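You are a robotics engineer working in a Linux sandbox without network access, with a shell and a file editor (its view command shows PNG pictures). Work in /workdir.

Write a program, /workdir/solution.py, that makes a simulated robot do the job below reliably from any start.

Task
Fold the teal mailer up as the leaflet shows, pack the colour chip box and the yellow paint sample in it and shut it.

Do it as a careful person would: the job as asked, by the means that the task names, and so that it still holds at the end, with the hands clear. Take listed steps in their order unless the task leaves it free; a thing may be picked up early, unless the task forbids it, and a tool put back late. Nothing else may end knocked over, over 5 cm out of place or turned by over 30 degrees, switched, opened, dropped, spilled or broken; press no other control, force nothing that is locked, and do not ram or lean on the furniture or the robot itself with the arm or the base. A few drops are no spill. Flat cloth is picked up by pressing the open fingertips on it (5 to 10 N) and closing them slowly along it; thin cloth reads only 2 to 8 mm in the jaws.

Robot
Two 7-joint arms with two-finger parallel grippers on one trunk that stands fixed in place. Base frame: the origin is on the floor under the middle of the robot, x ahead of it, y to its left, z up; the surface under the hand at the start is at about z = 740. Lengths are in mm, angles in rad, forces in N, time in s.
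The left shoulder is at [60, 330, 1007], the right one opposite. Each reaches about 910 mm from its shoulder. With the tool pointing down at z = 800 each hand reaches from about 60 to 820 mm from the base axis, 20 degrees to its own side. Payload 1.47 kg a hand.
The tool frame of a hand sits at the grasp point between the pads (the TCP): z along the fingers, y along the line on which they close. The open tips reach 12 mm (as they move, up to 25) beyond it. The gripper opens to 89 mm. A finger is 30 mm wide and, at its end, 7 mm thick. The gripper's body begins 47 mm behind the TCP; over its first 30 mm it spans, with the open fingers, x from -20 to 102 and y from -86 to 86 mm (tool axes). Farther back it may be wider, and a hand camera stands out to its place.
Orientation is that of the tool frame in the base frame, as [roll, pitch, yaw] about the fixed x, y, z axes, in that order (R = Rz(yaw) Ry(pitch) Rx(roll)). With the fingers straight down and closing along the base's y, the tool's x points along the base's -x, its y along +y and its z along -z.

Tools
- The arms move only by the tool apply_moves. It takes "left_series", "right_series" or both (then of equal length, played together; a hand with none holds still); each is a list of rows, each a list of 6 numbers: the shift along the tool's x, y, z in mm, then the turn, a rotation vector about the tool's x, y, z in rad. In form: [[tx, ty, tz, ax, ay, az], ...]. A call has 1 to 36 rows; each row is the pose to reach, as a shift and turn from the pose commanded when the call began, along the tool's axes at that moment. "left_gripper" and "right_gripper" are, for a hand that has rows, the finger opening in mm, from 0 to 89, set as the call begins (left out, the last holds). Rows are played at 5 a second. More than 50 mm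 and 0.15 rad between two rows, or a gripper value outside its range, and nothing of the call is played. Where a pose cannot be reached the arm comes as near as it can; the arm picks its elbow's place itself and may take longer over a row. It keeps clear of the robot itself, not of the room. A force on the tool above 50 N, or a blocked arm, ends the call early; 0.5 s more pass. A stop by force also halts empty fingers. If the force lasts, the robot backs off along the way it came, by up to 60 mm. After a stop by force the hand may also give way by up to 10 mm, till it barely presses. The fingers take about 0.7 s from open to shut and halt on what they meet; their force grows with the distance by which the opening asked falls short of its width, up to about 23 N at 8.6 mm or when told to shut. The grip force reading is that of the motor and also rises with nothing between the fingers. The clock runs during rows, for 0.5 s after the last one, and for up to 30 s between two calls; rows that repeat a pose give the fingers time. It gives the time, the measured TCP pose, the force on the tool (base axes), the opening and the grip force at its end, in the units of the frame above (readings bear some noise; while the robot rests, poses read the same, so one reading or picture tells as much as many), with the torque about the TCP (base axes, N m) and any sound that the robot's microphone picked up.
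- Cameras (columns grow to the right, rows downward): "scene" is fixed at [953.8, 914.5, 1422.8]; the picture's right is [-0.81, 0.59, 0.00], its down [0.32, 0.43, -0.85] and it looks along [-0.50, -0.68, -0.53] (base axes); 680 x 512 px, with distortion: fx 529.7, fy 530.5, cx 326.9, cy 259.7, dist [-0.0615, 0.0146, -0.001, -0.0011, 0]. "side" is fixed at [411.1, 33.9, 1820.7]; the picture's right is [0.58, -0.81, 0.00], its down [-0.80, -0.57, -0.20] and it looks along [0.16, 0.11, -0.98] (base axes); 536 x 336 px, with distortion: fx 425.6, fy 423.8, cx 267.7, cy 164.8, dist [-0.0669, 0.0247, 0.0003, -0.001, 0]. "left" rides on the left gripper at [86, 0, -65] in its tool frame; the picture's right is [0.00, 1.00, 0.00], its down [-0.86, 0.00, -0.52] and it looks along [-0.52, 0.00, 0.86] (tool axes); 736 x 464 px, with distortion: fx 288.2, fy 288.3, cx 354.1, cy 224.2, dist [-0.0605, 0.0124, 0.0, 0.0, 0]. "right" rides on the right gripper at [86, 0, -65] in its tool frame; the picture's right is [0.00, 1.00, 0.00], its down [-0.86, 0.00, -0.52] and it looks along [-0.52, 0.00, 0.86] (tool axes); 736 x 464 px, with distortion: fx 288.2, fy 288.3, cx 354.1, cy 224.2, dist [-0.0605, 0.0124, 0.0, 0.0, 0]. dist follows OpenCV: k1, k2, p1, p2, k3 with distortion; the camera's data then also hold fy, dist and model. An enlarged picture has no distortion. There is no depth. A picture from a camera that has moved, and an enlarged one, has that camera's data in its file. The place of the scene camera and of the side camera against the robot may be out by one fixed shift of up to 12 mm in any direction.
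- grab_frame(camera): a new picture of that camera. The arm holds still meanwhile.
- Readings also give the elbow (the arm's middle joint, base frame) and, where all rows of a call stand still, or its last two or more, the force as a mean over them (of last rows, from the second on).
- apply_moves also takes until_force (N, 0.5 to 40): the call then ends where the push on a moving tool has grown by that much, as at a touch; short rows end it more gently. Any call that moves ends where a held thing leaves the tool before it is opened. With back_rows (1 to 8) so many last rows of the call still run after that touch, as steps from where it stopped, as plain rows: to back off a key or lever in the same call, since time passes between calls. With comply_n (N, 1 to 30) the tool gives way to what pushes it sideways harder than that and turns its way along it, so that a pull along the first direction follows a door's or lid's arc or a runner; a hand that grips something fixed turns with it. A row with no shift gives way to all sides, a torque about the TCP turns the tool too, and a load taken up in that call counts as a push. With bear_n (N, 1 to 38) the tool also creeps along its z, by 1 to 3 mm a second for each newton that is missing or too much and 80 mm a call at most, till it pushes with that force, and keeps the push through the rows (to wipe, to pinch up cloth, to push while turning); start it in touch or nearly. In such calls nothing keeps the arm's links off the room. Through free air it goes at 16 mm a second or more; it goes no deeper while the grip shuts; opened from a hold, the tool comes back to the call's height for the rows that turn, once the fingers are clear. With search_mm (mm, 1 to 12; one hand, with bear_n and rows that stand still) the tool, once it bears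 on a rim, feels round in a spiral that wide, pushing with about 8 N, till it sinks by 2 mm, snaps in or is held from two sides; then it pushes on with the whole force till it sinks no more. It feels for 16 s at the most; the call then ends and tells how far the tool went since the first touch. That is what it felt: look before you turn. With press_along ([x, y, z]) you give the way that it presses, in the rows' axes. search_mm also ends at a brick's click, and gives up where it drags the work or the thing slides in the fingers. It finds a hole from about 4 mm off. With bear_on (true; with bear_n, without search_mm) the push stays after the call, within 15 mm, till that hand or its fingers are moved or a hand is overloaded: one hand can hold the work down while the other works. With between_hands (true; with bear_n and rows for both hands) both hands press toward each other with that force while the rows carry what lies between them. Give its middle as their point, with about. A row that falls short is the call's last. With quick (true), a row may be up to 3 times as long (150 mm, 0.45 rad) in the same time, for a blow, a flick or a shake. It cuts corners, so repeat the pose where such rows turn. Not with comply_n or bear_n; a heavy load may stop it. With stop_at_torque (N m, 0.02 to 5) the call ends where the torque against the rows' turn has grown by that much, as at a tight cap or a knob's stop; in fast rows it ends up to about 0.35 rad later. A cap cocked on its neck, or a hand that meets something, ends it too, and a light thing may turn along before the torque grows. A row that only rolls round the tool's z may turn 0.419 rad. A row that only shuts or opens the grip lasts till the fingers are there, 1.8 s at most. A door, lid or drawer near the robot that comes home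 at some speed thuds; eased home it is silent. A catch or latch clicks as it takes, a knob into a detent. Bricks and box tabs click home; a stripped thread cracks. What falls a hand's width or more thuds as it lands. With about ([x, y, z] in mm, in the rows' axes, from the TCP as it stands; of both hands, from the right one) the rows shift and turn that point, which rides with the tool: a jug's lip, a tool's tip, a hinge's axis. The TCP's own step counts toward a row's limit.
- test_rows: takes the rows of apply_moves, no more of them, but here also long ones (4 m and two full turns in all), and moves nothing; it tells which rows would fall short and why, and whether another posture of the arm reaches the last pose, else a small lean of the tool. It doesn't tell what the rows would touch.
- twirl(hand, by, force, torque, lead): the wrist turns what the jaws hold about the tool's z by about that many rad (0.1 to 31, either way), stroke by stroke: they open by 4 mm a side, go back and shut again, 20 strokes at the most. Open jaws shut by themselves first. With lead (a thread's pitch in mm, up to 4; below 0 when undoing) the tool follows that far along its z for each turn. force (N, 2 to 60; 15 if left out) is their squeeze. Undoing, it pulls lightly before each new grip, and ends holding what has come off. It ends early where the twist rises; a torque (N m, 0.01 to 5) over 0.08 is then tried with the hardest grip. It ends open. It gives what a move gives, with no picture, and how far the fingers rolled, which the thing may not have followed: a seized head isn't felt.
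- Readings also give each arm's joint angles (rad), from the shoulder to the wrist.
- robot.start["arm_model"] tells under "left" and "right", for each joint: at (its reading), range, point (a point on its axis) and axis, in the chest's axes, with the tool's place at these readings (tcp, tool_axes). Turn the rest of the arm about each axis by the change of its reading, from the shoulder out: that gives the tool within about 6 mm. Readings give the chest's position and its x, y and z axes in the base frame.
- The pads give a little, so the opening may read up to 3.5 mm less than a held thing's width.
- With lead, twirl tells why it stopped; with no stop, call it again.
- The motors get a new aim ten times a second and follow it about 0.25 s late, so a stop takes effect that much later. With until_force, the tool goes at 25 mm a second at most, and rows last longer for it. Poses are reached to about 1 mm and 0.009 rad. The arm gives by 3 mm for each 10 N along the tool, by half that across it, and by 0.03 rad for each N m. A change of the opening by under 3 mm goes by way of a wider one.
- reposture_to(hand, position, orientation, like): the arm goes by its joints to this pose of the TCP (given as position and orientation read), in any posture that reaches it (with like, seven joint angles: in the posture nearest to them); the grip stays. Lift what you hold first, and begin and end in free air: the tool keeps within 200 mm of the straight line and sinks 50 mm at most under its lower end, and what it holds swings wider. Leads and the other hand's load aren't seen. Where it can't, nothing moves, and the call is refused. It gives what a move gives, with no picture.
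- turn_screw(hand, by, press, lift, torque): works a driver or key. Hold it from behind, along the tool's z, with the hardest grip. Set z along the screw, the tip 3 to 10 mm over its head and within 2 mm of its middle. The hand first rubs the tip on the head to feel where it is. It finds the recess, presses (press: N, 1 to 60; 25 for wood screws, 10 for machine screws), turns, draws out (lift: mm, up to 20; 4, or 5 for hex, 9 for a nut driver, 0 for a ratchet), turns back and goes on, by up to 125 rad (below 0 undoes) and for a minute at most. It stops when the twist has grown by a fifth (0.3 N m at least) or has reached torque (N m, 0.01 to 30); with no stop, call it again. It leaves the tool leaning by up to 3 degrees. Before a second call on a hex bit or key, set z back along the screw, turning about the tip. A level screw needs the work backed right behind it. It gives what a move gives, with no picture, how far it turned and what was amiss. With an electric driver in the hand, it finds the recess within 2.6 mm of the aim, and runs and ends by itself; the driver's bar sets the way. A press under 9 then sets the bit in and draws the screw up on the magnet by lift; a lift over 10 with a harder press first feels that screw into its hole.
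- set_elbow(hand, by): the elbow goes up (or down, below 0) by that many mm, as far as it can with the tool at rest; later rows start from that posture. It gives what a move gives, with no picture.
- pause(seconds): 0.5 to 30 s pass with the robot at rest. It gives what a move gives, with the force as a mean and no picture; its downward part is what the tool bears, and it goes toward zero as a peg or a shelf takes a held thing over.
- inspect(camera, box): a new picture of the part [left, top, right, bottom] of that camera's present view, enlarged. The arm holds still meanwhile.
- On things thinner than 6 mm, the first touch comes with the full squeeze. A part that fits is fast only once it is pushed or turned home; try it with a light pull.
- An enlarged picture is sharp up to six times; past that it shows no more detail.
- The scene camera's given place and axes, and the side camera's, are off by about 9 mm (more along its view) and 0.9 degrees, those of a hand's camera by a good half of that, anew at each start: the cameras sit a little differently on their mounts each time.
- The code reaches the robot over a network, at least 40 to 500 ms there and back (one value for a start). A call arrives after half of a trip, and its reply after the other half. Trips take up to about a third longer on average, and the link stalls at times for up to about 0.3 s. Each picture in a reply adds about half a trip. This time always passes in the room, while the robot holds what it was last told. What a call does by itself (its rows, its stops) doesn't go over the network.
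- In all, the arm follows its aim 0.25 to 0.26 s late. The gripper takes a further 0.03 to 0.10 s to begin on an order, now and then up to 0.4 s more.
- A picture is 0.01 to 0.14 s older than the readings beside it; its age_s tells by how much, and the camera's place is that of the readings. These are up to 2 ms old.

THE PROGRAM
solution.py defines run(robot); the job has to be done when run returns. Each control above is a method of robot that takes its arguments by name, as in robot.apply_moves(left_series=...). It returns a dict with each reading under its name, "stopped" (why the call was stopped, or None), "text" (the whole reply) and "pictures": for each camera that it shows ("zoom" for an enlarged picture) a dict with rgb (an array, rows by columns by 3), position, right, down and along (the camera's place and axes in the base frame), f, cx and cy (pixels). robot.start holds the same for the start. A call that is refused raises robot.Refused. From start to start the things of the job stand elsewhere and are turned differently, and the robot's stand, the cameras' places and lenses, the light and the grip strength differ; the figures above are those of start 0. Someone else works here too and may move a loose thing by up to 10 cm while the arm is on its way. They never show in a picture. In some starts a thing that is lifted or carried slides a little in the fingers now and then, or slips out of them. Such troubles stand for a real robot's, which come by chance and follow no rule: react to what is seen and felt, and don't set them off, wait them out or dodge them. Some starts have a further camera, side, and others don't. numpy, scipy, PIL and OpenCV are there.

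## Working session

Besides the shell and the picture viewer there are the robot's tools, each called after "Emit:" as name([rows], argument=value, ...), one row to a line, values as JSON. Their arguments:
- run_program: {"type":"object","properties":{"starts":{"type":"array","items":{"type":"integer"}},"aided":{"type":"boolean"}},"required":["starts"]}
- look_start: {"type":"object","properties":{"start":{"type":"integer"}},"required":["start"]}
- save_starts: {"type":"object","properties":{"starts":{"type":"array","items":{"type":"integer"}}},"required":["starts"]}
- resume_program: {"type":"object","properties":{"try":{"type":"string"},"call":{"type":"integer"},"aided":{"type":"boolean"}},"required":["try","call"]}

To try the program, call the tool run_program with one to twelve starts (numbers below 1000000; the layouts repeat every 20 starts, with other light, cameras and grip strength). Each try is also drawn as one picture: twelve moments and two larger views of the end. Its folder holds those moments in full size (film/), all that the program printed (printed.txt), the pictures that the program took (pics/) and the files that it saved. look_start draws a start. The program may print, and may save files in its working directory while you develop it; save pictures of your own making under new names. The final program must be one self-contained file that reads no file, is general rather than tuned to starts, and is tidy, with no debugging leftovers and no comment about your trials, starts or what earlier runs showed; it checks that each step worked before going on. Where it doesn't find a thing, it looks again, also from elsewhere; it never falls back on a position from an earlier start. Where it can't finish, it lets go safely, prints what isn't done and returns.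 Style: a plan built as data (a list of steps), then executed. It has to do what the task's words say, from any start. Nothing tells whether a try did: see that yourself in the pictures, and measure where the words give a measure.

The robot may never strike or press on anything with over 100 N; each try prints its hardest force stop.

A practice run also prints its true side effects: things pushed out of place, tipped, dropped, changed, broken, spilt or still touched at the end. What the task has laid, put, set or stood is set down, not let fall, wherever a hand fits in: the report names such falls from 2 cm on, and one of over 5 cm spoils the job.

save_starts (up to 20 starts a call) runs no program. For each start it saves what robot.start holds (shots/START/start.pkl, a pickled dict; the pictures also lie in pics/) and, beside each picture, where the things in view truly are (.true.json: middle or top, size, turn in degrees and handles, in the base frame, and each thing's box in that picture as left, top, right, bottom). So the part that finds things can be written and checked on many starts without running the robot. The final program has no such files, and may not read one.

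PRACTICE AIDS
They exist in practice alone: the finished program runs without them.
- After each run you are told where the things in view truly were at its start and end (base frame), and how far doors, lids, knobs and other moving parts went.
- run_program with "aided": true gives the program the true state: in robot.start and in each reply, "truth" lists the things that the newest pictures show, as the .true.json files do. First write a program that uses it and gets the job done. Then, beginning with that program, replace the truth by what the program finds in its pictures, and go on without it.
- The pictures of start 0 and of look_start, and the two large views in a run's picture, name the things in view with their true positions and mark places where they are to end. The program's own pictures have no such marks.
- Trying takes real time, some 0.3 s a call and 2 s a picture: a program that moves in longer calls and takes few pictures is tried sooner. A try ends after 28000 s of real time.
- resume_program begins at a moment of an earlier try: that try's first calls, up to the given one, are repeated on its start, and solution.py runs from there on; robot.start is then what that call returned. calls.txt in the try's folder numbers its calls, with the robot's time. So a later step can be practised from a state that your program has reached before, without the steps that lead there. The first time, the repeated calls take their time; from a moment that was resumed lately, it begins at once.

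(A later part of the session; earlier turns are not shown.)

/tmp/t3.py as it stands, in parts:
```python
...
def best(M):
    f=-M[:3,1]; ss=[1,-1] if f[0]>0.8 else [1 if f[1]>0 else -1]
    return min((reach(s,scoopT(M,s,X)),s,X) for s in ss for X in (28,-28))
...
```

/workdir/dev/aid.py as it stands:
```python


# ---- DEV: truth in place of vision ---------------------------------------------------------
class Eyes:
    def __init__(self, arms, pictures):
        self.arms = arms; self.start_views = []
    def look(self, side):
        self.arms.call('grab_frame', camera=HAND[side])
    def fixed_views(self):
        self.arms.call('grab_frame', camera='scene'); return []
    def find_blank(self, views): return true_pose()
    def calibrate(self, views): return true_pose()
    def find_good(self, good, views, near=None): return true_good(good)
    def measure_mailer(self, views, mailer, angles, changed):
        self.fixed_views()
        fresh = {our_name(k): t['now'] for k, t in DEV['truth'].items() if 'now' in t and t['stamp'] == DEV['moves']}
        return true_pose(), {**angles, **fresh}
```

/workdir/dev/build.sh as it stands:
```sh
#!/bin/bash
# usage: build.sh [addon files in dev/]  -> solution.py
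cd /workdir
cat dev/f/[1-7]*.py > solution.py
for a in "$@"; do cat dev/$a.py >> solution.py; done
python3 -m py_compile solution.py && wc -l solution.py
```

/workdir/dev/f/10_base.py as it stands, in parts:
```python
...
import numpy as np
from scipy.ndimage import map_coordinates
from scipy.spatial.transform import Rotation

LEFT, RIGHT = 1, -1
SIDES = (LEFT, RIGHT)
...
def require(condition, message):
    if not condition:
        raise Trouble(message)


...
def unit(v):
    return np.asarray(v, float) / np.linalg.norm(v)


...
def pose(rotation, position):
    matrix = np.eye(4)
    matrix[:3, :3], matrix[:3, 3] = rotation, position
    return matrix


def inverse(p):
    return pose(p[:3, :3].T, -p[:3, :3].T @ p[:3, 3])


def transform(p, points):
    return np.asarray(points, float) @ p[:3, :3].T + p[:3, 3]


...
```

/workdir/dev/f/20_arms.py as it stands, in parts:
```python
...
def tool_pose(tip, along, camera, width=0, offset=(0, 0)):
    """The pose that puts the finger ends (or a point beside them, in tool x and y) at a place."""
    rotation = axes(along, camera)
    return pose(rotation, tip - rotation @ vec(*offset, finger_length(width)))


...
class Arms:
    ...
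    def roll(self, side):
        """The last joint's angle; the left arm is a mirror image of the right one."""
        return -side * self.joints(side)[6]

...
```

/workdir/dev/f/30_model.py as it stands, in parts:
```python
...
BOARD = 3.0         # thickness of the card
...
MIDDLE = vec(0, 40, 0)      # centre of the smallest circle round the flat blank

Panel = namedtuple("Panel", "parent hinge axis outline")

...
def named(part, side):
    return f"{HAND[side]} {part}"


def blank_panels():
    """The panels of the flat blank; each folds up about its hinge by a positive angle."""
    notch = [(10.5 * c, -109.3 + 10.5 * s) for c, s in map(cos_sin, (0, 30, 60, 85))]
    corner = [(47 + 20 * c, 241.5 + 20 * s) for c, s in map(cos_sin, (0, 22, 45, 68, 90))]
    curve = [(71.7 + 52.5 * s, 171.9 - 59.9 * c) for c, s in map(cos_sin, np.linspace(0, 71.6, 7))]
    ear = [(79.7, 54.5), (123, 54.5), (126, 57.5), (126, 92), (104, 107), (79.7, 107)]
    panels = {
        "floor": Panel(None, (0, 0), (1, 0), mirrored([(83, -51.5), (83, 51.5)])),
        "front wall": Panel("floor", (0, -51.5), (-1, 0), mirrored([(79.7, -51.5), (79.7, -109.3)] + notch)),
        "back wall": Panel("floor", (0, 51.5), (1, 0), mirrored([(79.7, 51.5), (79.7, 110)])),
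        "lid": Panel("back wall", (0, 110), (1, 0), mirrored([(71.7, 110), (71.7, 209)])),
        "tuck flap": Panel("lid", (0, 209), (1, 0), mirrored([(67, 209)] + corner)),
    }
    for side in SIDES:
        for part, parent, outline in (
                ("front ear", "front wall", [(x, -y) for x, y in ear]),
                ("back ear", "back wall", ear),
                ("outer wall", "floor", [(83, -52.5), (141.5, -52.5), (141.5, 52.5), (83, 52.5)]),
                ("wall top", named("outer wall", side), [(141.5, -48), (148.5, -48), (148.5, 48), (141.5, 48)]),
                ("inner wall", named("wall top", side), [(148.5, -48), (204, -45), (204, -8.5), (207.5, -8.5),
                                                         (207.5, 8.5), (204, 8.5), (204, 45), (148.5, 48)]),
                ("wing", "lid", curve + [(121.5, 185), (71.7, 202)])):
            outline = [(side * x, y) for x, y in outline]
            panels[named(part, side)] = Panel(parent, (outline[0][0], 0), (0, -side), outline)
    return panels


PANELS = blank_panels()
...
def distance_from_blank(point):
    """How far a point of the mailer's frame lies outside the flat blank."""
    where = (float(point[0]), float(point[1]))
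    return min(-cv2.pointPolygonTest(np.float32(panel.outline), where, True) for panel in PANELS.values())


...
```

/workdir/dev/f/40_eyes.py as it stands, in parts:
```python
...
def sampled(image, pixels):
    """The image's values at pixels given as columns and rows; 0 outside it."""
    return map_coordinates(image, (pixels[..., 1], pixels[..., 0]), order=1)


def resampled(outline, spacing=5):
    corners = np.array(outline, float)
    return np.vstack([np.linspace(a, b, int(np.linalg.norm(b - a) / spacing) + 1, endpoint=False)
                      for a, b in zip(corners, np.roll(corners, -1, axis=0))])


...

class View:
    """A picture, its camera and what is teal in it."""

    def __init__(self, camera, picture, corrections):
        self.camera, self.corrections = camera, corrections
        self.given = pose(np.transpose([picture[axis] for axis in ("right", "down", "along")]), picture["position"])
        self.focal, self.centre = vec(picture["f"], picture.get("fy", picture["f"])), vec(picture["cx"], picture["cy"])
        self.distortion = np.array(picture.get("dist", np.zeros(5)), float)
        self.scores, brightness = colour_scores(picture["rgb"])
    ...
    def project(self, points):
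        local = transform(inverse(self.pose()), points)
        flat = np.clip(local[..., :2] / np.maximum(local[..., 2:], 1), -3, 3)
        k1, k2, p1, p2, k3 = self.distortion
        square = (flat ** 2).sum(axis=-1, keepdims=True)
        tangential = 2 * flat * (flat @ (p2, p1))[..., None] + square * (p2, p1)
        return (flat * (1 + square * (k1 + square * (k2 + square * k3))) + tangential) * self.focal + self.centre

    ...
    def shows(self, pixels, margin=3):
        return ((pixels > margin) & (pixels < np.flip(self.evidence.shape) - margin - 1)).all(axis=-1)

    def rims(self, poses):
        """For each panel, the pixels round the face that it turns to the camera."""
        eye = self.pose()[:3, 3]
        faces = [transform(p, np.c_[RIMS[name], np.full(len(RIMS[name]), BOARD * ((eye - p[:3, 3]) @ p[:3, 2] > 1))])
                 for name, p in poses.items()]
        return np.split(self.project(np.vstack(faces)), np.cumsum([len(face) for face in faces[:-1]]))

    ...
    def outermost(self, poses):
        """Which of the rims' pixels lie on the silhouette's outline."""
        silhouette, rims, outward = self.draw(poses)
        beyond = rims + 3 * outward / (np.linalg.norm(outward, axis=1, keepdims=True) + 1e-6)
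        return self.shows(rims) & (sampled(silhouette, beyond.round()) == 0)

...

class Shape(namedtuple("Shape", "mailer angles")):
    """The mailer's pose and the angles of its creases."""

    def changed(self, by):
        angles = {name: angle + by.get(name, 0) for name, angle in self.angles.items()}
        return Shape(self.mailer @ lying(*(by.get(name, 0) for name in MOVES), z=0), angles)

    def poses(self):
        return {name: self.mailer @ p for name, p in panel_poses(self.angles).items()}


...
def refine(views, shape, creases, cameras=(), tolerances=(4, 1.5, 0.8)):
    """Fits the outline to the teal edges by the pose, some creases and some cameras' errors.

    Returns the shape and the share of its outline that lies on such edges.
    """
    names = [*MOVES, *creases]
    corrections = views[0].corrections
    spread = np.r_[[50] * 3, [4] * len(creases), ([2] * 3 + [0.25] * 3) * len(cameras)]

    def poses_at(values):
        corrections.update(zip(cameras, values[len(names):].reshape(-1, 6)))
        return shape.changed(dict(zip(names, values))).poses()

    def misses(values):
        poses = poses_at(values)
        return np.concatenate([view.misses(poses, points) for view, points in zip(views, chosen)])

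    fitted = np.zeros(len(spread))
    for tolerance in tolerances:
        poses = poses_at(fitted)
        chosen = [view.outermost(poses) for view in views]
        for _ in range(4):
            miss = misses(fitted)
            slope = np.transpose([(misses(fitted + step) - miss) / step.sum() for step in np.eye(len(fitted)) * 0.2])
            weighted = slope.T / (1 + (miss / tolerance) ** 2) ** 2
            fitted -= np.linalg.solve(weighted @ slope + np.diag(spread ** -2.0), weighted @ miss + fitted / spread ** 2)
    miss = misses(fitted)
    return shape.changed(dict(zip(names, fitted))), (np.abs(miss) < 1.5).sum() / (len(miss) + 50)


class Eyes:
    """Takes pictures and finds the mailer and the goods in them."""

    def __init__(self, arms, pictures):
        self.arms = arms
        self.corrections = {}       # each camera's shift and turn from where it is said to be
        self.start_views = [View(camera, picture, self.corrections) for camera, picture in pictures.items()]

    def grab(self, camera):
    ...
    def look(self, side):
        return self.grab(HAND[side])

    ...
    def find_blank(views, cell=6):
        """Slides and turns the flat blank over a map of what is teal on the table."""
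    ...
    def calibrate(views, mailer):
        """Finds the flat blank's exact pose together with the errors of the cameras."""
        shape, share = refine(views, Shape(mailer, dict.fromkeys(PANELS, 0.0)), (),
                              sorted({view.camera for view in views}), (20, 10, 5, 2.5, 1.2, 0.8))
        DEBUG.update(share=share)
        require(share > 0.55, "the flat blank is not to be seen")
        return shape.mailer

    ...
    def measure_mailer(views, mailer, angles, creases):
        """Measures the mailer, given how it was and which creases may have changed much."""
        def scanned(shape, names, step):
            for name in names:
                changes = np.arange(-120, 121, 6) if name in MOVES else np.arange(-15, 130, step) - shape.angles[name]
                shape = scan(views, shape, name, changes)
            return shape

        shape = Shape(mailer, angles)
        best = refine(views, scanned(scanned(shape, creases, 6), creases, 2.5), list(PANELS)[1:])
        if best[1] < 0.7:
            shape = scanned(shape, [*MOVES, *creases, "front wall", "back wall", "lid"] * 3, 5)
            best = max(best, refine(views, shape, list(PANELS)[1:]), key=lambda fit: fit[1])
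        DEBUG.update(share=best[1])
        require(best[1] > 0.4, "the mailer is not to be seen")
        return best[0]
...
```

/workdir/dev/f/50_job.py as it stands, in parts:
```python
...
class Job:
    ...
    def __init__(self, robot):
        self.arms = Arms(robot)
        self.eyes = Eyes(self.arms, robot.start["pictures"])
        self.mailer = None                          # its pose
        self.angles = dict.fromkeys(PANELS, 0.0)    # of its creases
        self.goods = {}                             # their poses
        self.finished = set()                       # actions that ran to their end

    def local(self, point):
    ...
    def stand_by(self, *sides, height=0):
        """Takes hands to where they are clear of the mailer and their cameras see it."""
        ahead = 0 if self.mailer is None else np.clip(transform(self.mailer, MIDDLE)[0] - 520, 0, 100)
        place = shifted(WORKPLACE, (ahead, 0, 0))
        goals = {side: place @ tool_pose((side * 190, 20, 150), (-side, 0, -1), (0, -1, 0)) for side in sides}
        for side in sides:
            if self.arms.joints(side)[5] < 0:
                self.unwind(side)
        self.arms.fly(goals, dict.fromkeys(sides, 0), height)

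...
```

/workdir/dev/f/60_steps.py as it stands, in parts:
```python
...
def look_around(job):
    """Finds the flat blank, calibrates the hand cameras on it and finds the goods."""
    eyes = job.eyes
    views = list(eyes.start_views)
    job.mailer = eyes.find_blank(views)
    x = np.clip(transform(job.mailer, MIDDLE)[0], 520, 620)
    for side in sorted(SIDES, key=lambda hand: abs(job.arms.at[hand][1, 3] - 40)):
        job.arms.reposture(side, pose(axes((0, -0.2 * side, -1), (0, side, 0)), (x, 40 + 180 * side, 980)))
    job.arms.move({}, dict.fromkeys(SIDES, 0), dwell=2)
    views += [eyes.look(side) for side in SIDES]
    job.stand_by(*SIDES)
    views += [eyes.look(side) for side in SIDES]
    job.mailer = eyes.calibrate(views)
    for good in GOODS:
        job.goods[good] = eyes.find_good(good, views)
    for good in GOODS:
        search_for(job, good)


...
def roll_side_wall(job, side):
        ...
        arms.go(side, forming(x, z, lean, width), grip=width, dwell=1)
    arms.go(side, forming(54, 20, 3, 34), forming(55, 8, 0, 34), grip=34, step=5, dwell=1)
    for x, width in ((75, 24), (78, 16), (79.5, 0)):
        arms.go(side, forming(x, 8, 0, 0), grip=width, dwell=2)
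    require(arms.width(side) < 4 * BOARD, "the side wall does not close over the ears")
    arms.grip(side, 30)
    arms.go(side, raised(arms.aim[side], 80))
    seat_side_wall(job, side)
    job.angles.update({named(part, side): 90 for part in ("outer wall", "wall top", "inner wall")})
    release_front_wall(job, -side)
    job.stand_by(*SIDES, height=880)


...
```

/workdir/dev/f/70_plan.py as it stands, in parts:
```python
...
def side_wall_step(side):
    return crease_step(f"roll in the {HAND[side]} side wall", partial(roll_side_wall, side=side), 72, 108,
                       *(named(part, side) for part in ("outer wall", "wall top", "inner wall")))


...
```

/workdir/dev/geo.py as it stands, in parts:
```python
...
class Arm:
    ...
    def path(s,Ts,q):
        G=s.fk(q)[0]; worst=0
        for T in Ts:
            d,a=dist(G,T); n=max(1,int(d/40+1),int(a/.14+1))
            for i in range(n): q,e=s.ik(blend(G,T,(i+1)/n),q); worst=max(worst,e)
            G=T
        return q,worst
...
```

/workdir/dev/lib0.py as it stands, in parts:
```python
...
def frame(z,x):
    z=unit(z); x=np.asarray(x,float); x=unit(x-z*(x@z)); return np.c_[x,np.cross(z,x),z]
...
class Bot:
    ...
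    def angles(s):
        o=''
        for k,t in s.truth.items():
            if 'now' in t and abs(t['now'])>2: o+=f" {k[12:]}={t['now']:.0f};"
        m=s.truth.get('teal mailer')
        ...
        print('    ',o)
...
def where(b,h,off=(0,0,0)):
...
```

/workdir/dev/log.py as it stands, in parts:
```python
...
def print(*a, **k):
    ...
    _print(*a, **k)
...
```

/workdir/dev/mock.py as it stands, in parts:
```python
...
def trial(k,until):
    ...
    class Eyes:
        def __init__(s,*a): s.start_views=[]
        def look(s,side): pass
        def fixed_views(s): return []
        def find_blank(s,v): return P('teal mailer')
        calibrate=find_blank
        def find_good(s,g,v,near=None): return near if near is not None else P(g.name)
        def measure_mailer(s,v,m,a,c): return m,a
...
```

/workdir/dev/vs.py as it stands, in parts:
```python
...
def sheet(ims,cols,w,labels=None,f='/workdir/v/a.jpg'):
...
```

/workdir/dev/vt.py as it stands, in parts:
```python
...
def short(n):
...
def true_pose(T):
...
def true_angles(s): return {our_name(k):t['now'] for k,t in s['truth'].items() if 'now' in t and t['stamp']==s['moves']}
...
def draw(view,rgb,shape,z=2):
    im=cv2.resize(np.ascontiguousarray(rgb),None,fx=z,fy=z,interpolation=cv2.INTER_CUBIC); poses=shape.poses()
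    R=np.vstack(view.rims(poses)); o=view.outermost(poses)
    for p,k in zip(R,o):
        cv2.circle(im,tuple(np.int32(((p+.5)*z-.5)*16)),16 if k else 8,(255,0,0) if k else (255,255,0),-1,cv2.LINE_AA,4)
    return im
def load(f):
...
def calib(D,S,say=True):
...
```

View /workdir/v/a.jpg

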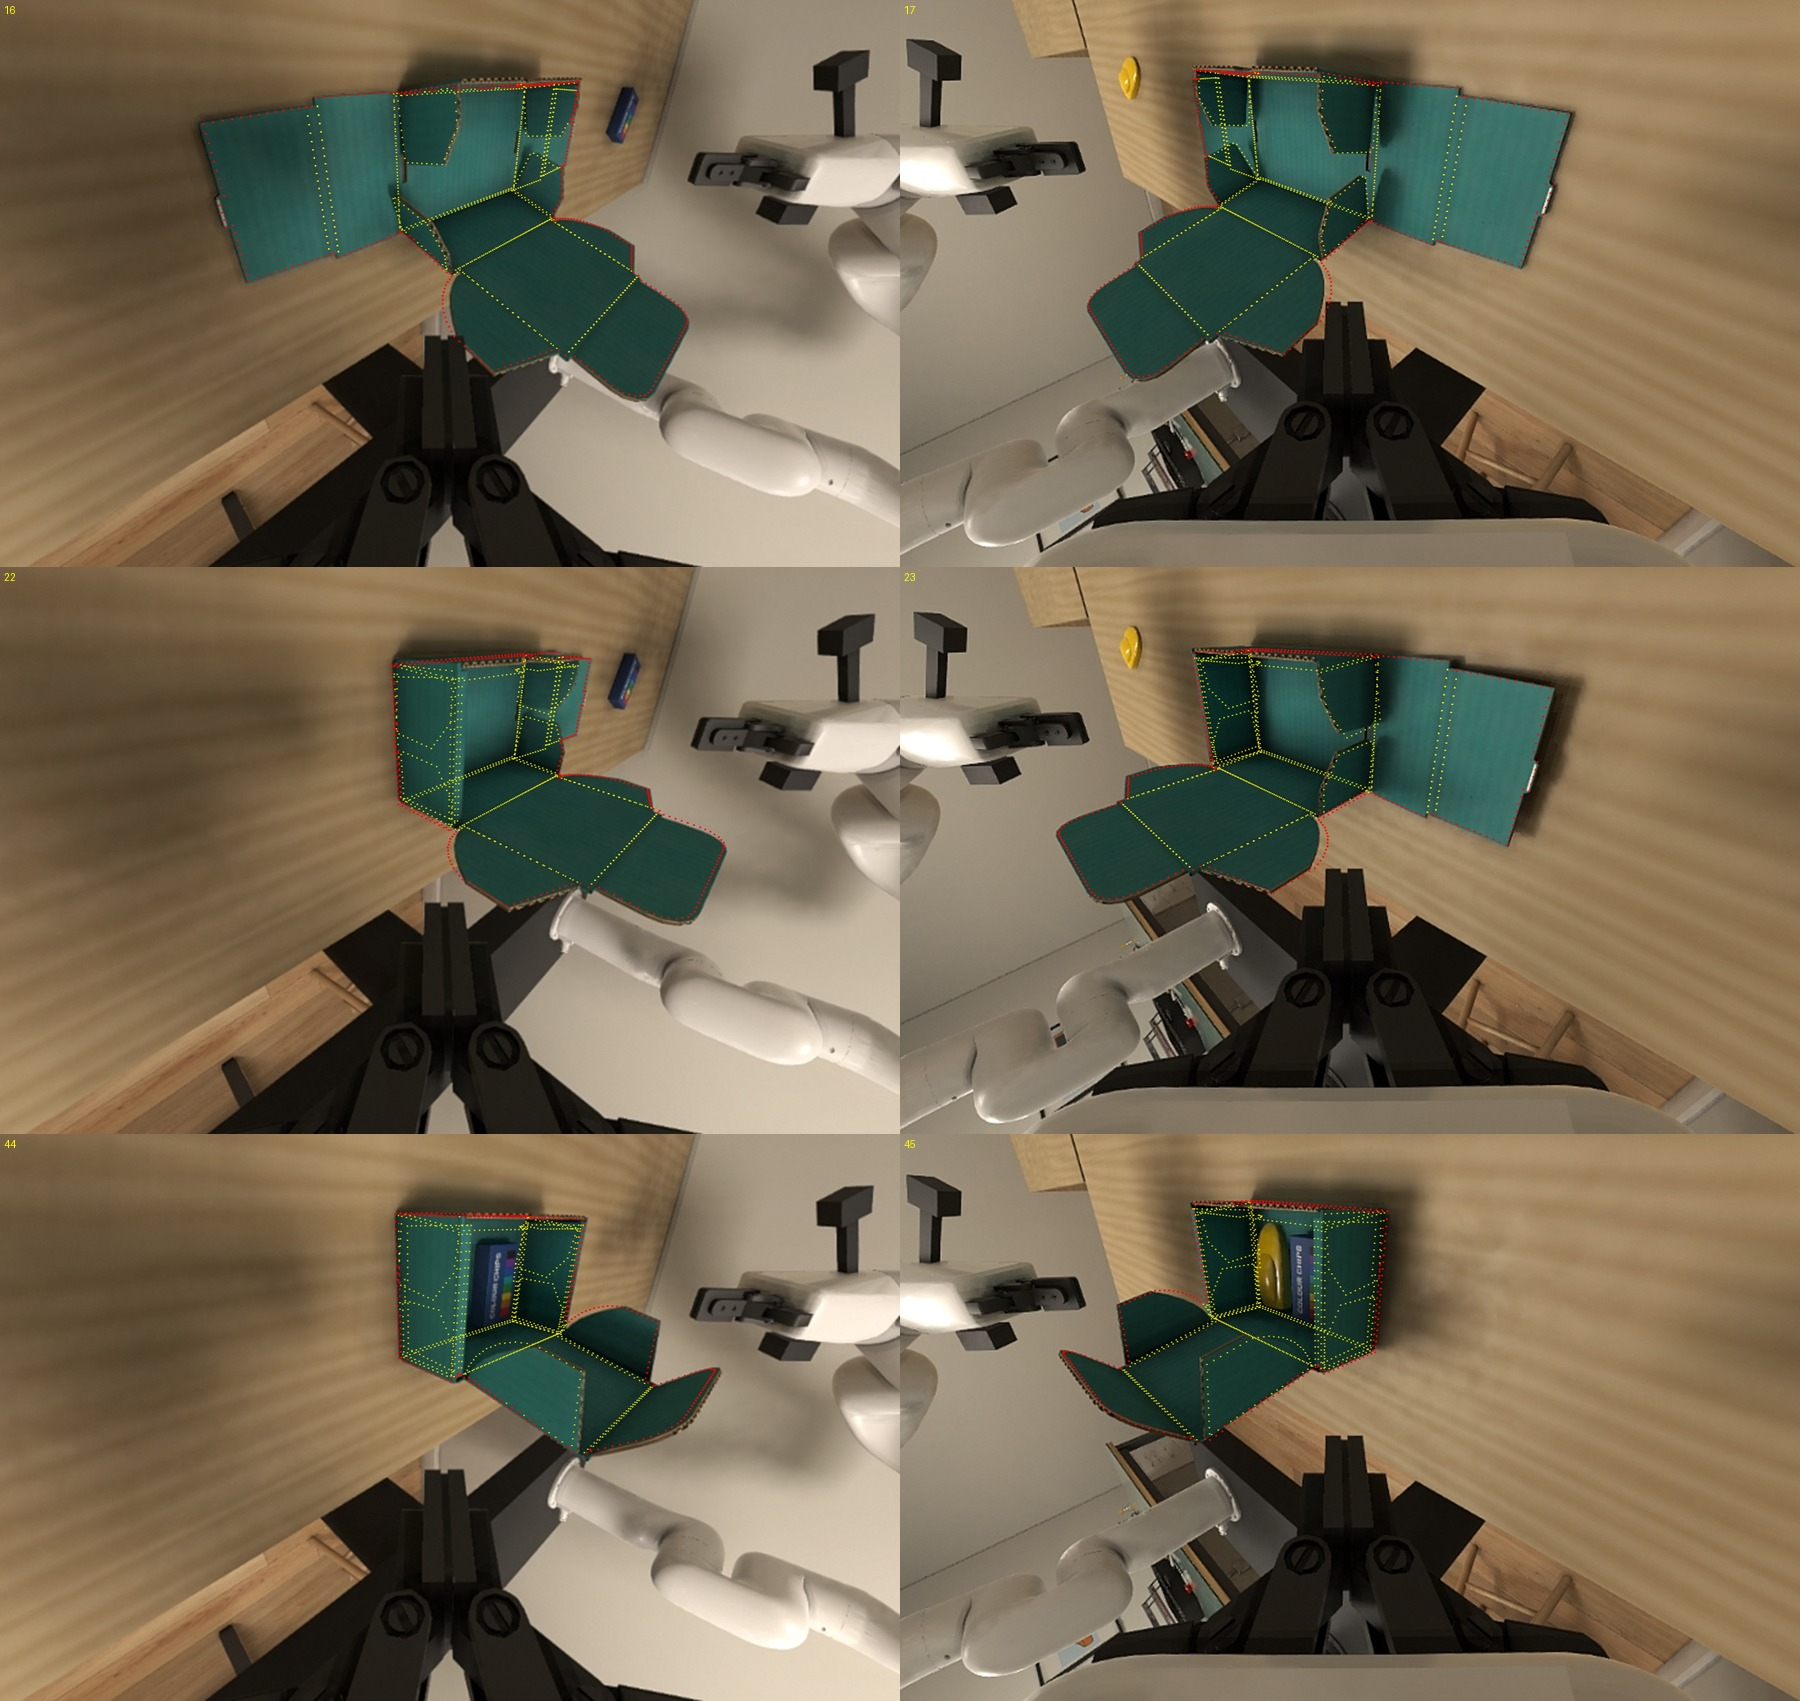

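```bash
cd /workdir && cat > /tmp/outl.py <<'E'
import sys; sys.argv=['x']; sys.path.insert(0,'/workdir/dev')
from vt import *
s=4; xs=np.arange(-215,215.01,1/s); ys=np.arange(-115,270,1/s)
G=np.stack(np.broadcast_arrays(xs[None],ys[:,None],3.0),-1); acc=[]; col=[]
for f in sorted(glob.glob('/workdir/runs/04[567]*')):
    D,S=load(f); e,m,V,rgbs=calib(D,S,False)
    for v,rgb in zip(V,rgbs):
        if v.camera not in('left','right'): continue
        px=v.project(transform(m,G)); ok=v.shows(px)&(np.linalg.norm(transform(m,G)-v.pose()[:3,3],axis=-1)<420)
        t=sampled(v.scores['teal'],px); b=sampled(np.float32(rgb).sum(2),px)
        acc.append(np.where(ok&((b>90)|(t>.05)),t,np.nan).astype(np.float16)[:,:])
A=np.array(acc); A=np.concatenate([A,A[:,:,::-1]])[:,:,len(xs)//2:]; xs=xs[len(xs)//2:]
M=np.nanmedian(A.astype(np.float32),0); np.save('/tmp/M.npy',M)
E
python3 /tmp/outl.py 2>&1 | grep -v -i warn; cat > /tmp/outl2.py <<'E'
import sys; sys.argv=['x']; sys.path.insert(0,'/workdir/dev')
from vt import *
M=np.nan_to_num(np.load('/tmp/M.npy'),nan=-.1); s=4
im=cv2.cvtColor(np.uint8(np.clip((M+.2)*600,0,255)),cv2.COLOR_GRAY2RGB)
for p in PANELS.values(): cv2.polylines(im,[np.int32((np.array(p.outline)+(0,115))*s*16)],True,(255,0,0),1,cv2.LINE_AA,4)
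sheet([im[::-1].transpose(1,0,2)],1,1540)
c=max(cv2.findContours(np.uint8(M>.05),cv2.RETR_EXTERNAL,cv2.CHAIN_APPROX_NONE)[0],key=len)
print([tuple(np.round(p/s-(0,115),1).tolist()) for p in cv2.approxPolyDP(c,1.8,True)[:,0]])
E
python3 /tmp/outl2.py
```

```text
[(14.0, -109.8), (11.5, -108.5), (9.5, -104.5), (5.8, -100.8), (0.0, -99.2), (0.0, 262.8), (22.0, 262.8), (23.8, 262.0), (46.0, 261.8), (52.5, 260.5), (56.5, 258.8), (61.2, 254.5), (65.2, 248.0), (66.8, 240.2), (66.8, 214.0), (67.5, 212.0), (72.0, 208.5), (73.8, 203.5), (78.5, 200.5), (119.5, 186.0), (121.5, 183.5), (121.5, 157.8), (121.0, 155.0), (119.0, 151.5), (107.0, 135.0), (98.0, 125.5), (88.8, 118.8), (75.5, 113.0), (75.5, 112.0), (84.0, 107.5), (97.0, 106.8), (102.8, 105.8), (124.5, 93.5), (126.0, 92.0), (126.8, 86.2), (126.8, 62.0), (126.2, 58.8), (123.2, 54.8), (123.5, 53.5), (128.5, 52.2), (141.5, 52.0), (144.2, 48.5), (145.8, 48.0), (183.2, 46.5), (205.0, 44.8), (205.5, 42.5), (205.5, 11.5), (207.0, 8.5), (206.2, 5.5), (206.2, -4.5), (207.0, -8.5), (205.8, -11.0), (205.2, -15.2), (205.5, -41.5), (204.8, -44.8), (203.0, -45.5), (147.5, -48.0), (144.8, -48.5), (141.8, -52.0), (140.5, -52.5), (129.8, -52.5), (123.8, -53.5), (123.2, -54.8), (126.5, -60.2), (126.0, -91.5), (124.8, -93.2), (101.8, -106.2), (84.0, -107.5), (76.2, -109.8)]
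```

View /workdir/v/a.jpg

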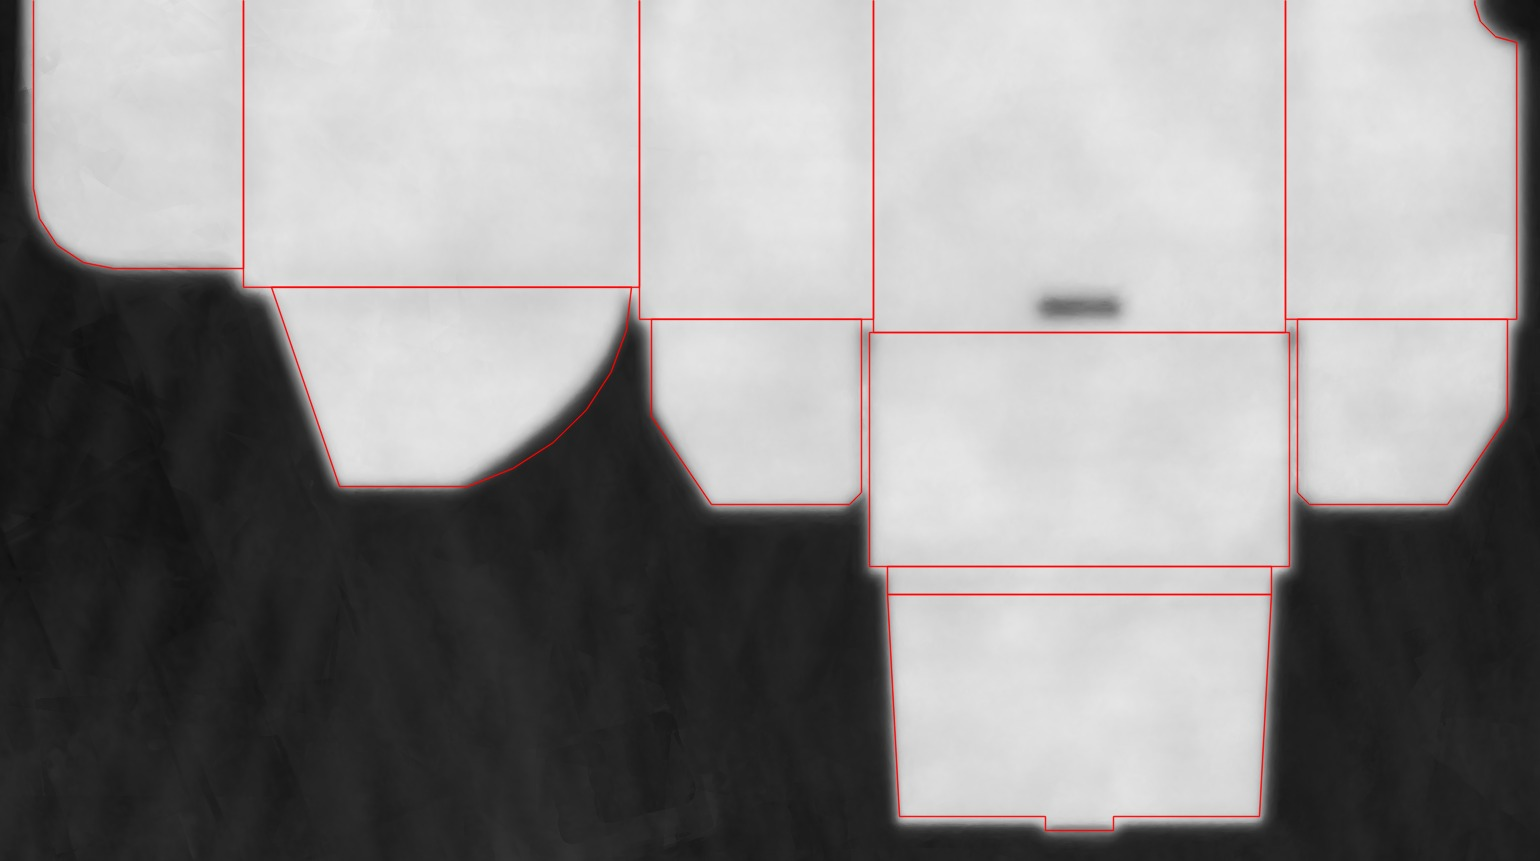

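```bash
cd /workdir && python3 - <<'E'
def sub(f,a,b):
    s=open(f).read(); assert s.count(a)==1,(f,a,s.count(a)); open(f,'w').write(s.replace(a,b))
f='dev/f/30_model.py'
sub(f,'''    curve = [(71.7 + 52.5 * s, 171.9 - 59.9 * c) for c, s in map(cos_sin, np.linspace(0, 71.6, 7))]
    ear = [(79.7, 54.5), (123, 54.5), (126, 57.5), (126, 92), (104, 107), (79.7, 107)]
''','''    wing = [(71.7, 112), (80, 115), (89, 119.5), (98, 126), (107, 135.5), (121.3, 155.5), (121.3, 185), (71.7, 202)]
    ear = [(79.7, 54.5), (123, 54.5), (126, 57.5), (126, 92), (102.5, 106), (79.7, 107)]
''')
sub(f,'''[(148.5, -48), (204, -45), (204, -8.5), (207.5, -8.5),
                                                         (207.5, 8.5), (204, 8.5), (204, 45), (148.5, 48)]),
                ("wing", "lid", curve + [(121.5, 185), (71.7, 202)])):''','''[(148.5, -48), (205, -45), (205, 45), (148.5, 48)]),
                ("wing", "lid", wing)):''')
sub('dev/f/10_base.py',"from scipy.ndimage import map_coordinates\n","from scipy.ndimage import map_coordinates\nfrom scipy.spatial import ConvexHull\n")
f='dev/f/40_eyes.py'
s=open(f).read()
a=s.index('def resampled'); b=s.index('class View')
s=s[:a]+'''class Slab:
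    """A panel as a solid: points round its rim, their outward directions and its bounding planes."""

    def __init__(self, outline, spacing=5):
        corners = np.array(outline, float)
        self.rim = np.vstack([np.linspace(a, b, int(np.linalg.norm(b - a) / spacing) + 1, endpoint=False)
                              for a, b in zip(corners, np.roll(corners, -1, axis=0))])
        self.outward = outward_steps(self.rim)
        self.cut = np.array([distance_from_blank(p + 1.5 * unit(n)) > 0.3 for p, n in zip(self.rim, self.outward)])
        solid = [(x, y, z) for x, y in corners for z in (0, BOARD)]
        self.planes = np.unique(ConvexHull(solid).equations.round(4), axis=0)

    def face(self, eye):
        """The rim of the face that is turned to the eye, which is given in the panel's frame."""
        return np.c_[self.rim, np.full(len(self.rim), BOARD * (eye[2] > BOARD / 2))]

    def hides(self, eye, points):
        slope = self.planes[:, :3] @ (points - eye).T + 1e-9
        share = -(self.planes @ (*eye, 1))[:, None] / slope
        return np.where(slope < 0, share, 0).max(axis=0) < np.where(slope > 0, share, 0.994).min(axis=0, initial=0.994)

    def shows_edge(self, eye):
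        """At which points of the rim the eye sees the brown cut edge beside the face."""
        sight = eye - self.face(eye)
        facing = (sight[:, :2] * self.outward).sum(axis=1) / np.linalg.norm(self.outward, axis=1)
        return self.cut & (facing > 0.4 * np.linalg.norm(sight, axis=1))


def outward_steps(ring):
    """At each point of a ring, the outward normal, as long as the point's share of the ring."""
    tangent = (np.roll(ring, -1, axis=0) - np.roll(ring, 1, axis=0)) / 2
    return tangent[:, ::-1] * (1, -1) * np.sign(cv2.contourArea(np.float32(ring), True))


SLABS = {name: Slab(panel.outline) for name, panel in PANELS.items()}


'''+s[b:]
a=s.index('    def rims(self'); b=s.index('class Shape')
s=s[:a]+'''    def eye_in(self, poses):
        eye = self.pose()[:3, 3]
        return {name: (eye - p[:3, 3]) @ p[:3, :3] for name, p in poses.items()}

    def rims(self, poses):
        """For each panel, points round the face that it turns to the camera."""
        return [transform(poses[name], SLABS[name].face(eye)) for name, eye in self.eye_in(poses).items()]

    def draw(self, poses):
        """The silhouette, the rims' pixels with their outward steps, and which of them end the teal."""
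        eyes, rims = self.eye_in(poses), self.rims(poses)
        points = np.vstack(rims)
        pixels = self.project(points)
        rings = np.split(pixels, np.cumsum([len(rim) for rim in rims[:-1]]))
        silhouette = np.zeros(self.evidence.shape, np.uint8)
        for ring in rings:
            cv2.fillPoly(silhouette, [np.int32(np.round(ring * 16))], 1, shift=4)
        outward = np.vstack([outward_steps(ring) for ring in rings])
        beyond = pixels + 3 * outward / (np.linalg.norm(outward, axis=1, keepdims=True) + 1e-6)
        ends = (sampled(silhouette, beyond.round()) == 0) | np.concatenate(
            [SLABS[name].shows_edge(eye) for name, eye in eyes.items()])
        ends &= self.shows(pixels) & np.concatenate(
            [[abs(eye[2] - BOARD / 2) > 15] * len(SLABS[name].rim) for name, eye in eyes.items()])
        for name, eye in eyes.items():
            ends[ends] = ~SLABS[name].hides(eye, transform(inverse(poses[name]), points[ends]))
        return silhouette, pixels, outward, ends

    def agreement(self, poses):
        """How well the panels cover what is teal and their rims lie on its edges, in pixels."""
        silhouette, pixels, outward, ends = self.draw(poses)
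        length = np.linalg.norm(outward[ends], axis=1)
        normal = outward[ends] / (length[:, None] + 1e-6)
        inside, outside = (sampled(self.evidence, pixels[ends] + step * normal) for step in (-2, 1.5))
        return self.evidence[silhouette > 0].sum() + KE * (inside - outside - K0) @ length

    def misses(self, poses, chosen):
        """By how many pixels the chosen points of the rims lie outside what is teal."""
        return sampled(self.distance, self.project(np.vstack(self.rims(poses))[chosen]))


'''+s[b:]
s=s.replace("view.outermost(poses) for","view.draw(poses)[3] for").replace("if best[1] < 0.7:","if best[1] < 0.4:").replace("require(best[1] > 0.4","require(best[1] > 0.3")
s+="KE, K0 = 2, 0.3\n"
open(f,'w').write(s)
sub('dev/vt.py',"R=np.vstack(view.rims(poses)); o=view.outermost(poses)","_,R,_,o=view.draw(poses)")
E
D=7,25,38 python3 dev/vt.py 045 047 046 | grep -v -E 'goods|the way|reach'
```

```text
045_start9 coarse (-3.6,-2.7, 0.3) fine ( 0.4, 0.1,-0.3) share 0.90 1.3s 4.8s l[-2.1,1.3,-8.7,-0.6,0.0,-0.1] r[2.3,-3.0,1.4,-0.3,-0.2,0.2]
 14 the front wall (-0.8, 0.9,-0.4) 0.69 1.6s FW=133(+48) Rfe=1(+5)
 17  the back wall ( 0.0, 0.5,-0.1) 0.56 1.5s FW=90 BW=85 Rbe=3(+20)
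047_start1 coarse ( 2.3, 5.2,-0.9) fine (-0.3, 0.1, 0.4) share 0.89 1.6s 5.0s l[0.6,-2.6,-5.0,-0.8,0.3,-0.2] r[1.6,-2.0,2.8,-0.2,-0.2,-0.3]
 17 the front wall ( 0.3,-0.0, 0.5) 0.65 1.6s FW=131
047_start19 coarse ( 2.1,-2.9,-2.3) fine (-0.7, 0.2,-0.1) share 0.84 1.3s 5.5s l[-3.9,-1.0,4.4,-0.7,-0.2,-0.2] r[0.0,4.8,0.4,0.1,0.1,0.2]
 15 the front wall ( 0.2,-0.7, 0.2) 0.70 1.6s FW=116(+34)
047_start3 coarse ( 5.0, 1.0, 1.0) fine (-0.6,-0.6,-0.3) share 0.89 1.4s 5.2s l[-0.6,0.3,0.0,-0.5,-0.1,0.3] r[3.0,-7.7,5.2,0.3,-0.2,0.5]
 13 the front wall (-0.6, 0.1,-0.4) 0.81 1.5s FW=-0
 16 the front wall (-0.9, 0.1,-0.4) 0.57 1.4s FW=121
046_start2 coarse ( 1.0,-0.2,-1.6) fine ( 0.0, 0.4, 0.0) share 0.85 1.3s 5.3s l[-2.4,-4.9,1.0,-0.5,0.1,0.2] r[-3.0,5.7,-5.4,-0.5,-0.1,0.1]
  7 the front wall ( 0.4, 0.2, 0.1) 0.65 1.4s FW=81(+0) Lfe=3(+4)
 10  the back wall (-0.7, 0.5,-0.1) 0.73 1.4s BW=84 lid=4
 13 the right ears ( 0.3,-0.4, 0.2) 0.74 2.5s BW=77 Rfe=86(+1) Rbe=83(+0)
 16  the left ears ( 0.2, 0.1,-0.0) 0.68 2.8s BW=77 lid=-4 tuck=5 Lfe=89(+2) Lbe=64(-2)
 19  the left ears ( 0.0,-0.0, 0.0) 0.56 2.8s lid=-13 tuck=-5 Lfe=93(+2) Lbe=81(-4)
 22 left side wall (-0.3,-0.4,-0.2) 0.64 3.2s FW=87 BW=83 lid=4 Lbe=85(-4) Lh1=90(+1) Lh2=71(-15) Lh3=116(+24)
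 25 ight side wall ( 1.8,-1.7,-0.3) 0.57 3.2s BW=83 lid=5 Rfe=85(-5) Rbe=78(-12) Rh1=89(-0) Rh2=47(-47) Rh3=129(+44)
 30 w paint sample ( 2.1,-1.5,-0.1) 0.60 0.4s BW=83 lid=5
 35 olour chip box ( 2.0,-0.1, 0.2) 0.53 0.5s FW=89 lid=4
 38 id's left wing ( 1.4,-1.0,-0.8) 0.56 1.5s FW=89 Lwing=86(-1) Rfe=84(-5)
 41 d's right wing ( 1.7, 0.1,-0.5) 0.53 1.3s FW=94 Lwing=91(+4) Rfe=86(-4) Rwing=86(-2)
 44  the tuck flap ( 0.8,-0.7,-0.4) 0.53 1.4s FW=94 tuck=54 Rfe=85(-5)
```

```bash
cd /workdir && cat > /tmp/ov.py <<'E'
import sys; sys.argv=['x']; sys.path.insert(0,'/workdir/dev')
from vt import *
D,S=load('/workdir/runs/046_start2'); e,m,V,rgbs=calib(D,S,False); ims=[]
for i in (25,7):
    A={**S[i]['angles'],**true_angles(S[i+2])}; print({short(k):round(v) for k,v in true_angles(S[i+2]).items()})
    sh=Shape(true_pose(S[i+2]['truth']),A)
    V=[View(s['camera'],s['picture'],e.corrections) for s in S[i:i+2]]
    for v,s in zip(V,S[i:i+2]):
        c=v.project(transform(sh.mailer,(0,0,35))).astype(int); z=4
        im=draw(v,s['picture']['rgb'],sh,z); ims.append(im[max(0,(c[1]-80))*z:(c[1]+85)*z,(c[0]-115)*z:(c[0]+115)*z])
sheet(ims,2,920)
E
python3 /tmp/ov.py
```

```text
{'Rh3': 85, 'Rh2': 94, 'Rh1': 90, 'Rfe': 89, 'Rbe': 89, 'Lfe': 89, 'Lh3': 93, 'Lh2': 86, 'Lh1': 90, 'Rwing': 0, 'Lbe': 89, 'Lwing': 1}
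{'Rh3': 0, 'Rh2': 0, 'Rh1': 0, 'Rfe': -1, 'Rbe': 0, 'Lfe': -1, 'FW': 81, 'Lh3': 0, 'Lh2': 0, 'Lh1': 1, 'Rwing': 0, 'Lbe': 0}
```

View /workdir/v/a.jpg

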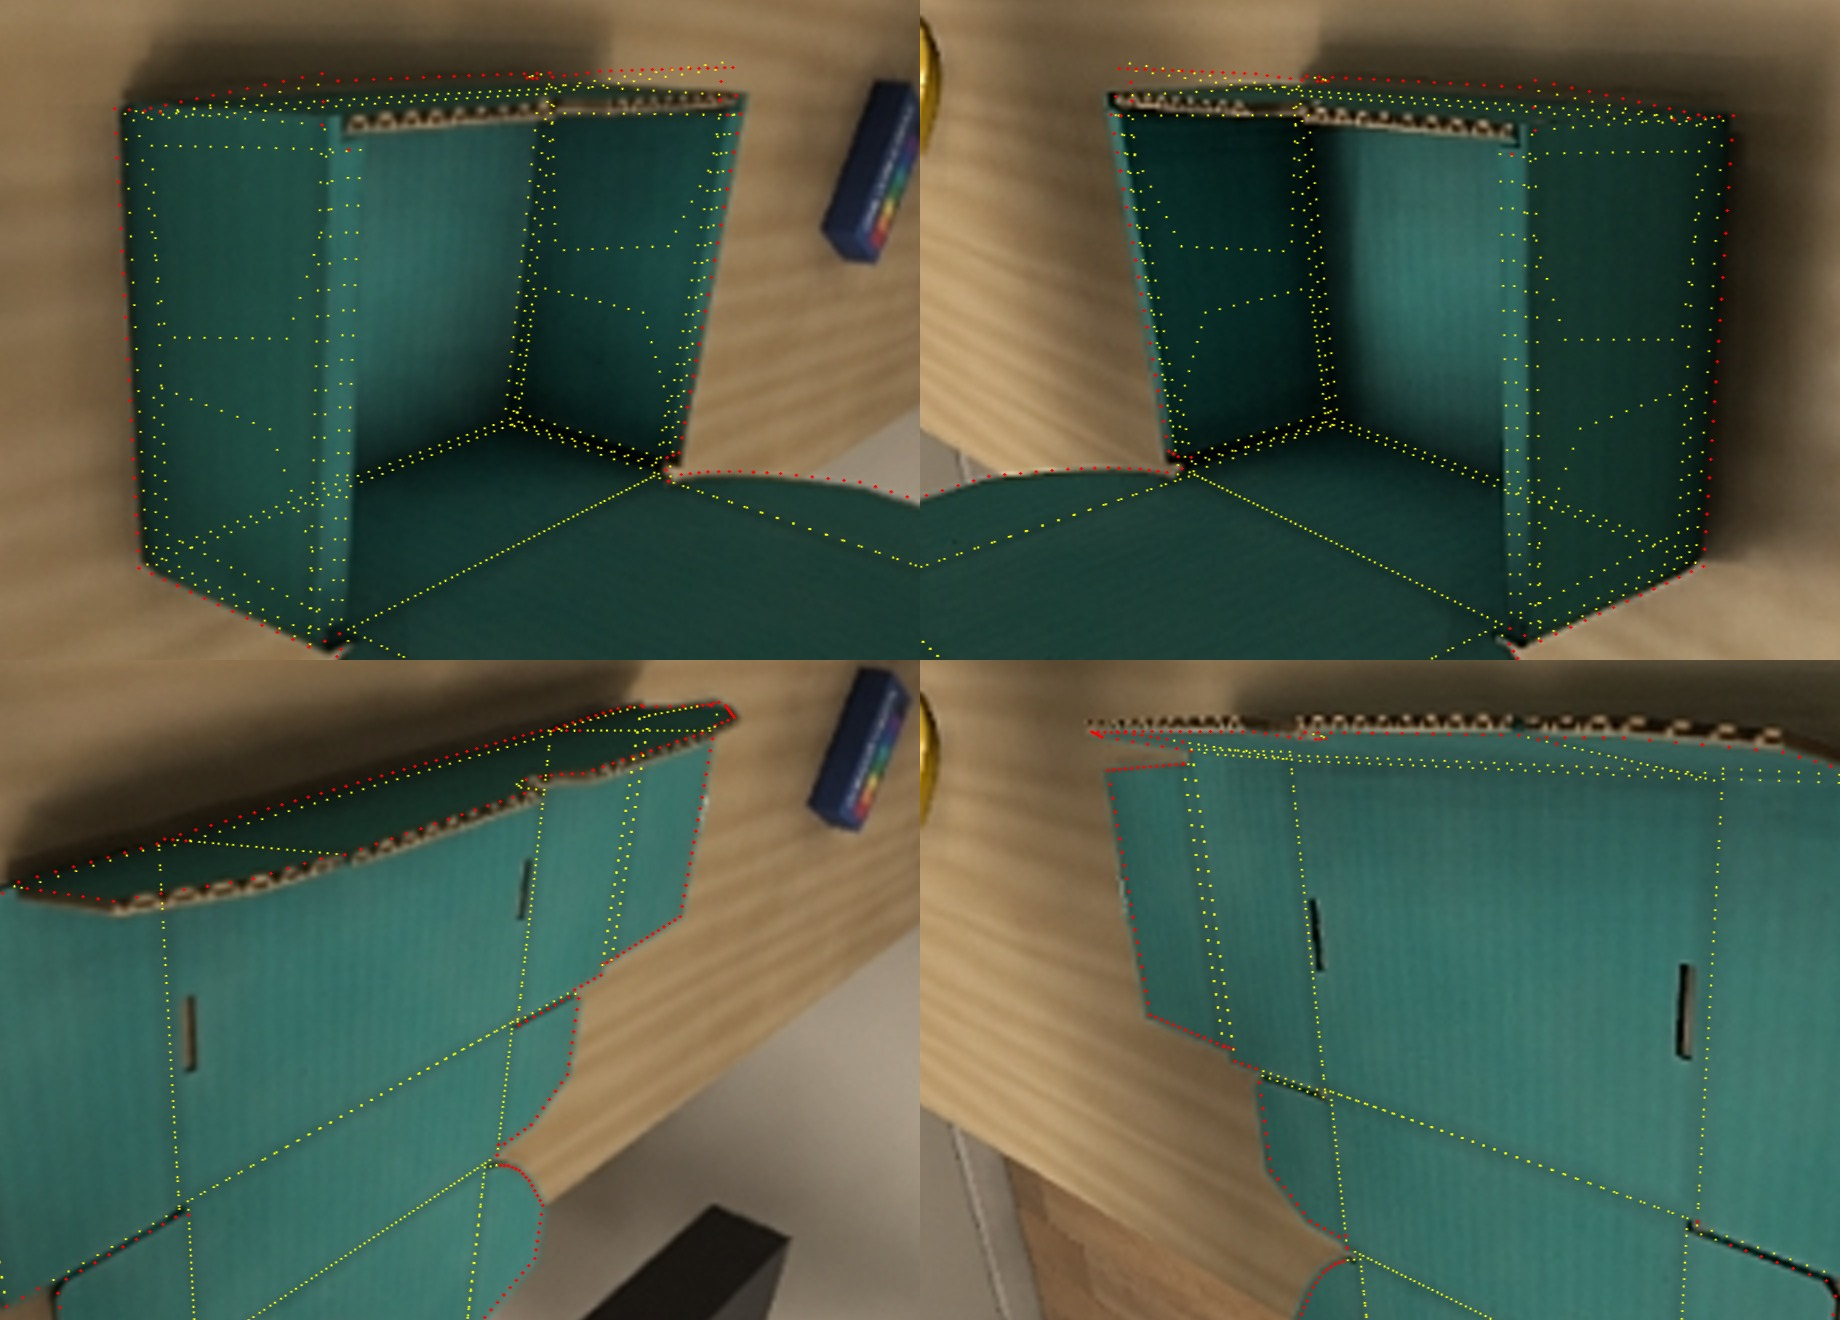

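```bash
cd /workdir && python3 - <<'E'
def sub(f,a,b):
    s=open(f).read(); assert s.count(a)==1,(f,a,s.count(a)); open(f,'w').write(s.replace(a,b))
f='dev/f/50_job.py'
sub(f,"np.clip(transform(self.mailer, MIDDLE)[0] - 520, 0, 100)","np.clip(transform(self.mailer, MIDDLE)[0] - 560, 0, 60)")
sub(f,"tool_pose((side * 190, 20, 150), (-side, 0, -1), (0, -1, 0))","tool_pose((side * 190, -20, 150), (-side, 0.35, -1), (0, -1, 0))")
sub(f,"        self.finished = set()                       # actions that ran to their end\n","")
f='dev/f/60_steps.py'
sub(f,'''    job.angles.update({named(part, side): 90 for part in ("outer wall", "wall top", "inner wall")})
''','''    job.angles.update({named(part, side): 90 for part in ("front ear", "back ear", *SIDE_WALL)})
    job.angles.update({"front wall": 89, "back wall": 86})
''')
sub('dev/f/30_model.py','''Panel = namedtuple(''','''SIDE_WALL = ("outer wall", "wall top", "inner wall")

Panel = namedtuple(''')
sub('dev/f/70_plan.py','''for part in ("outer wall", "wall top", "inner wall")))''','''for part in SIDE_WALL))''')
sub('dev/aid.py',"class Eyes:","def _unused(): pass\nclass Eyes:")
sub('dev/aid.py',"def calibrate(self, views)","def calibrate(self, views, m=None)")
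sub(f,"    job.mailer = eyes.calibrate(views)\n","    job.mailer = eyes.calibrate(views, job.mailer)\n")
sub(f,'''    job.mailer = eyes.find_blank(views)
    x = np.clip(transform(job.mailer, MIDDLE)[0], 520, 620)
''','')
sub(f,"(x, 40 + 180 * side, 980)","(560, 40 + 180 * side, 980)")
sub(f,'''    views += [eyes.look(side) for side in SIDES]
    job.stand_by(*SIDES)
''','''    views += [eyes.look(side) for side in SIDES]
    job.mailer = eyes.find_blank(views)
    job.stand_by(*SIDES)
''')
sub('dev/mock.py',"        calibrate=find_blank\n","        def calibrate(s,v,m): return m\n")
E
python3 dev/mock.py - 2 1 11 2>&1 | cut -c1-200 | head -40
```

```text
2 537s 262 calls way [] push 0 scoop [522.0, -1.0, 28.0] parked [[589.0, 459.0], [542.0, -325.0]] []
1 596s 291 calls way ['yel', 'col'] push 120 scoop [764.0, -1.0, -28.0] parked [[540.0, 345.0], [540.0, -265.0]] []
11 576s 282 calls way ['yel'] push 0 scoop [699.0, 1.0, 28.0] parked [[540.0, 345.0], [758.0, -391.0]] []
     ('reach left', 'fold_front_wall:949') (np.float64(-75.1), [0.6, 0.5, 0.2, 2.1, 1.5, -0.4, -2.4])
```

```bash
cd /workdir && dev/build.sh aid log
```

```text
1468 solution.py
```

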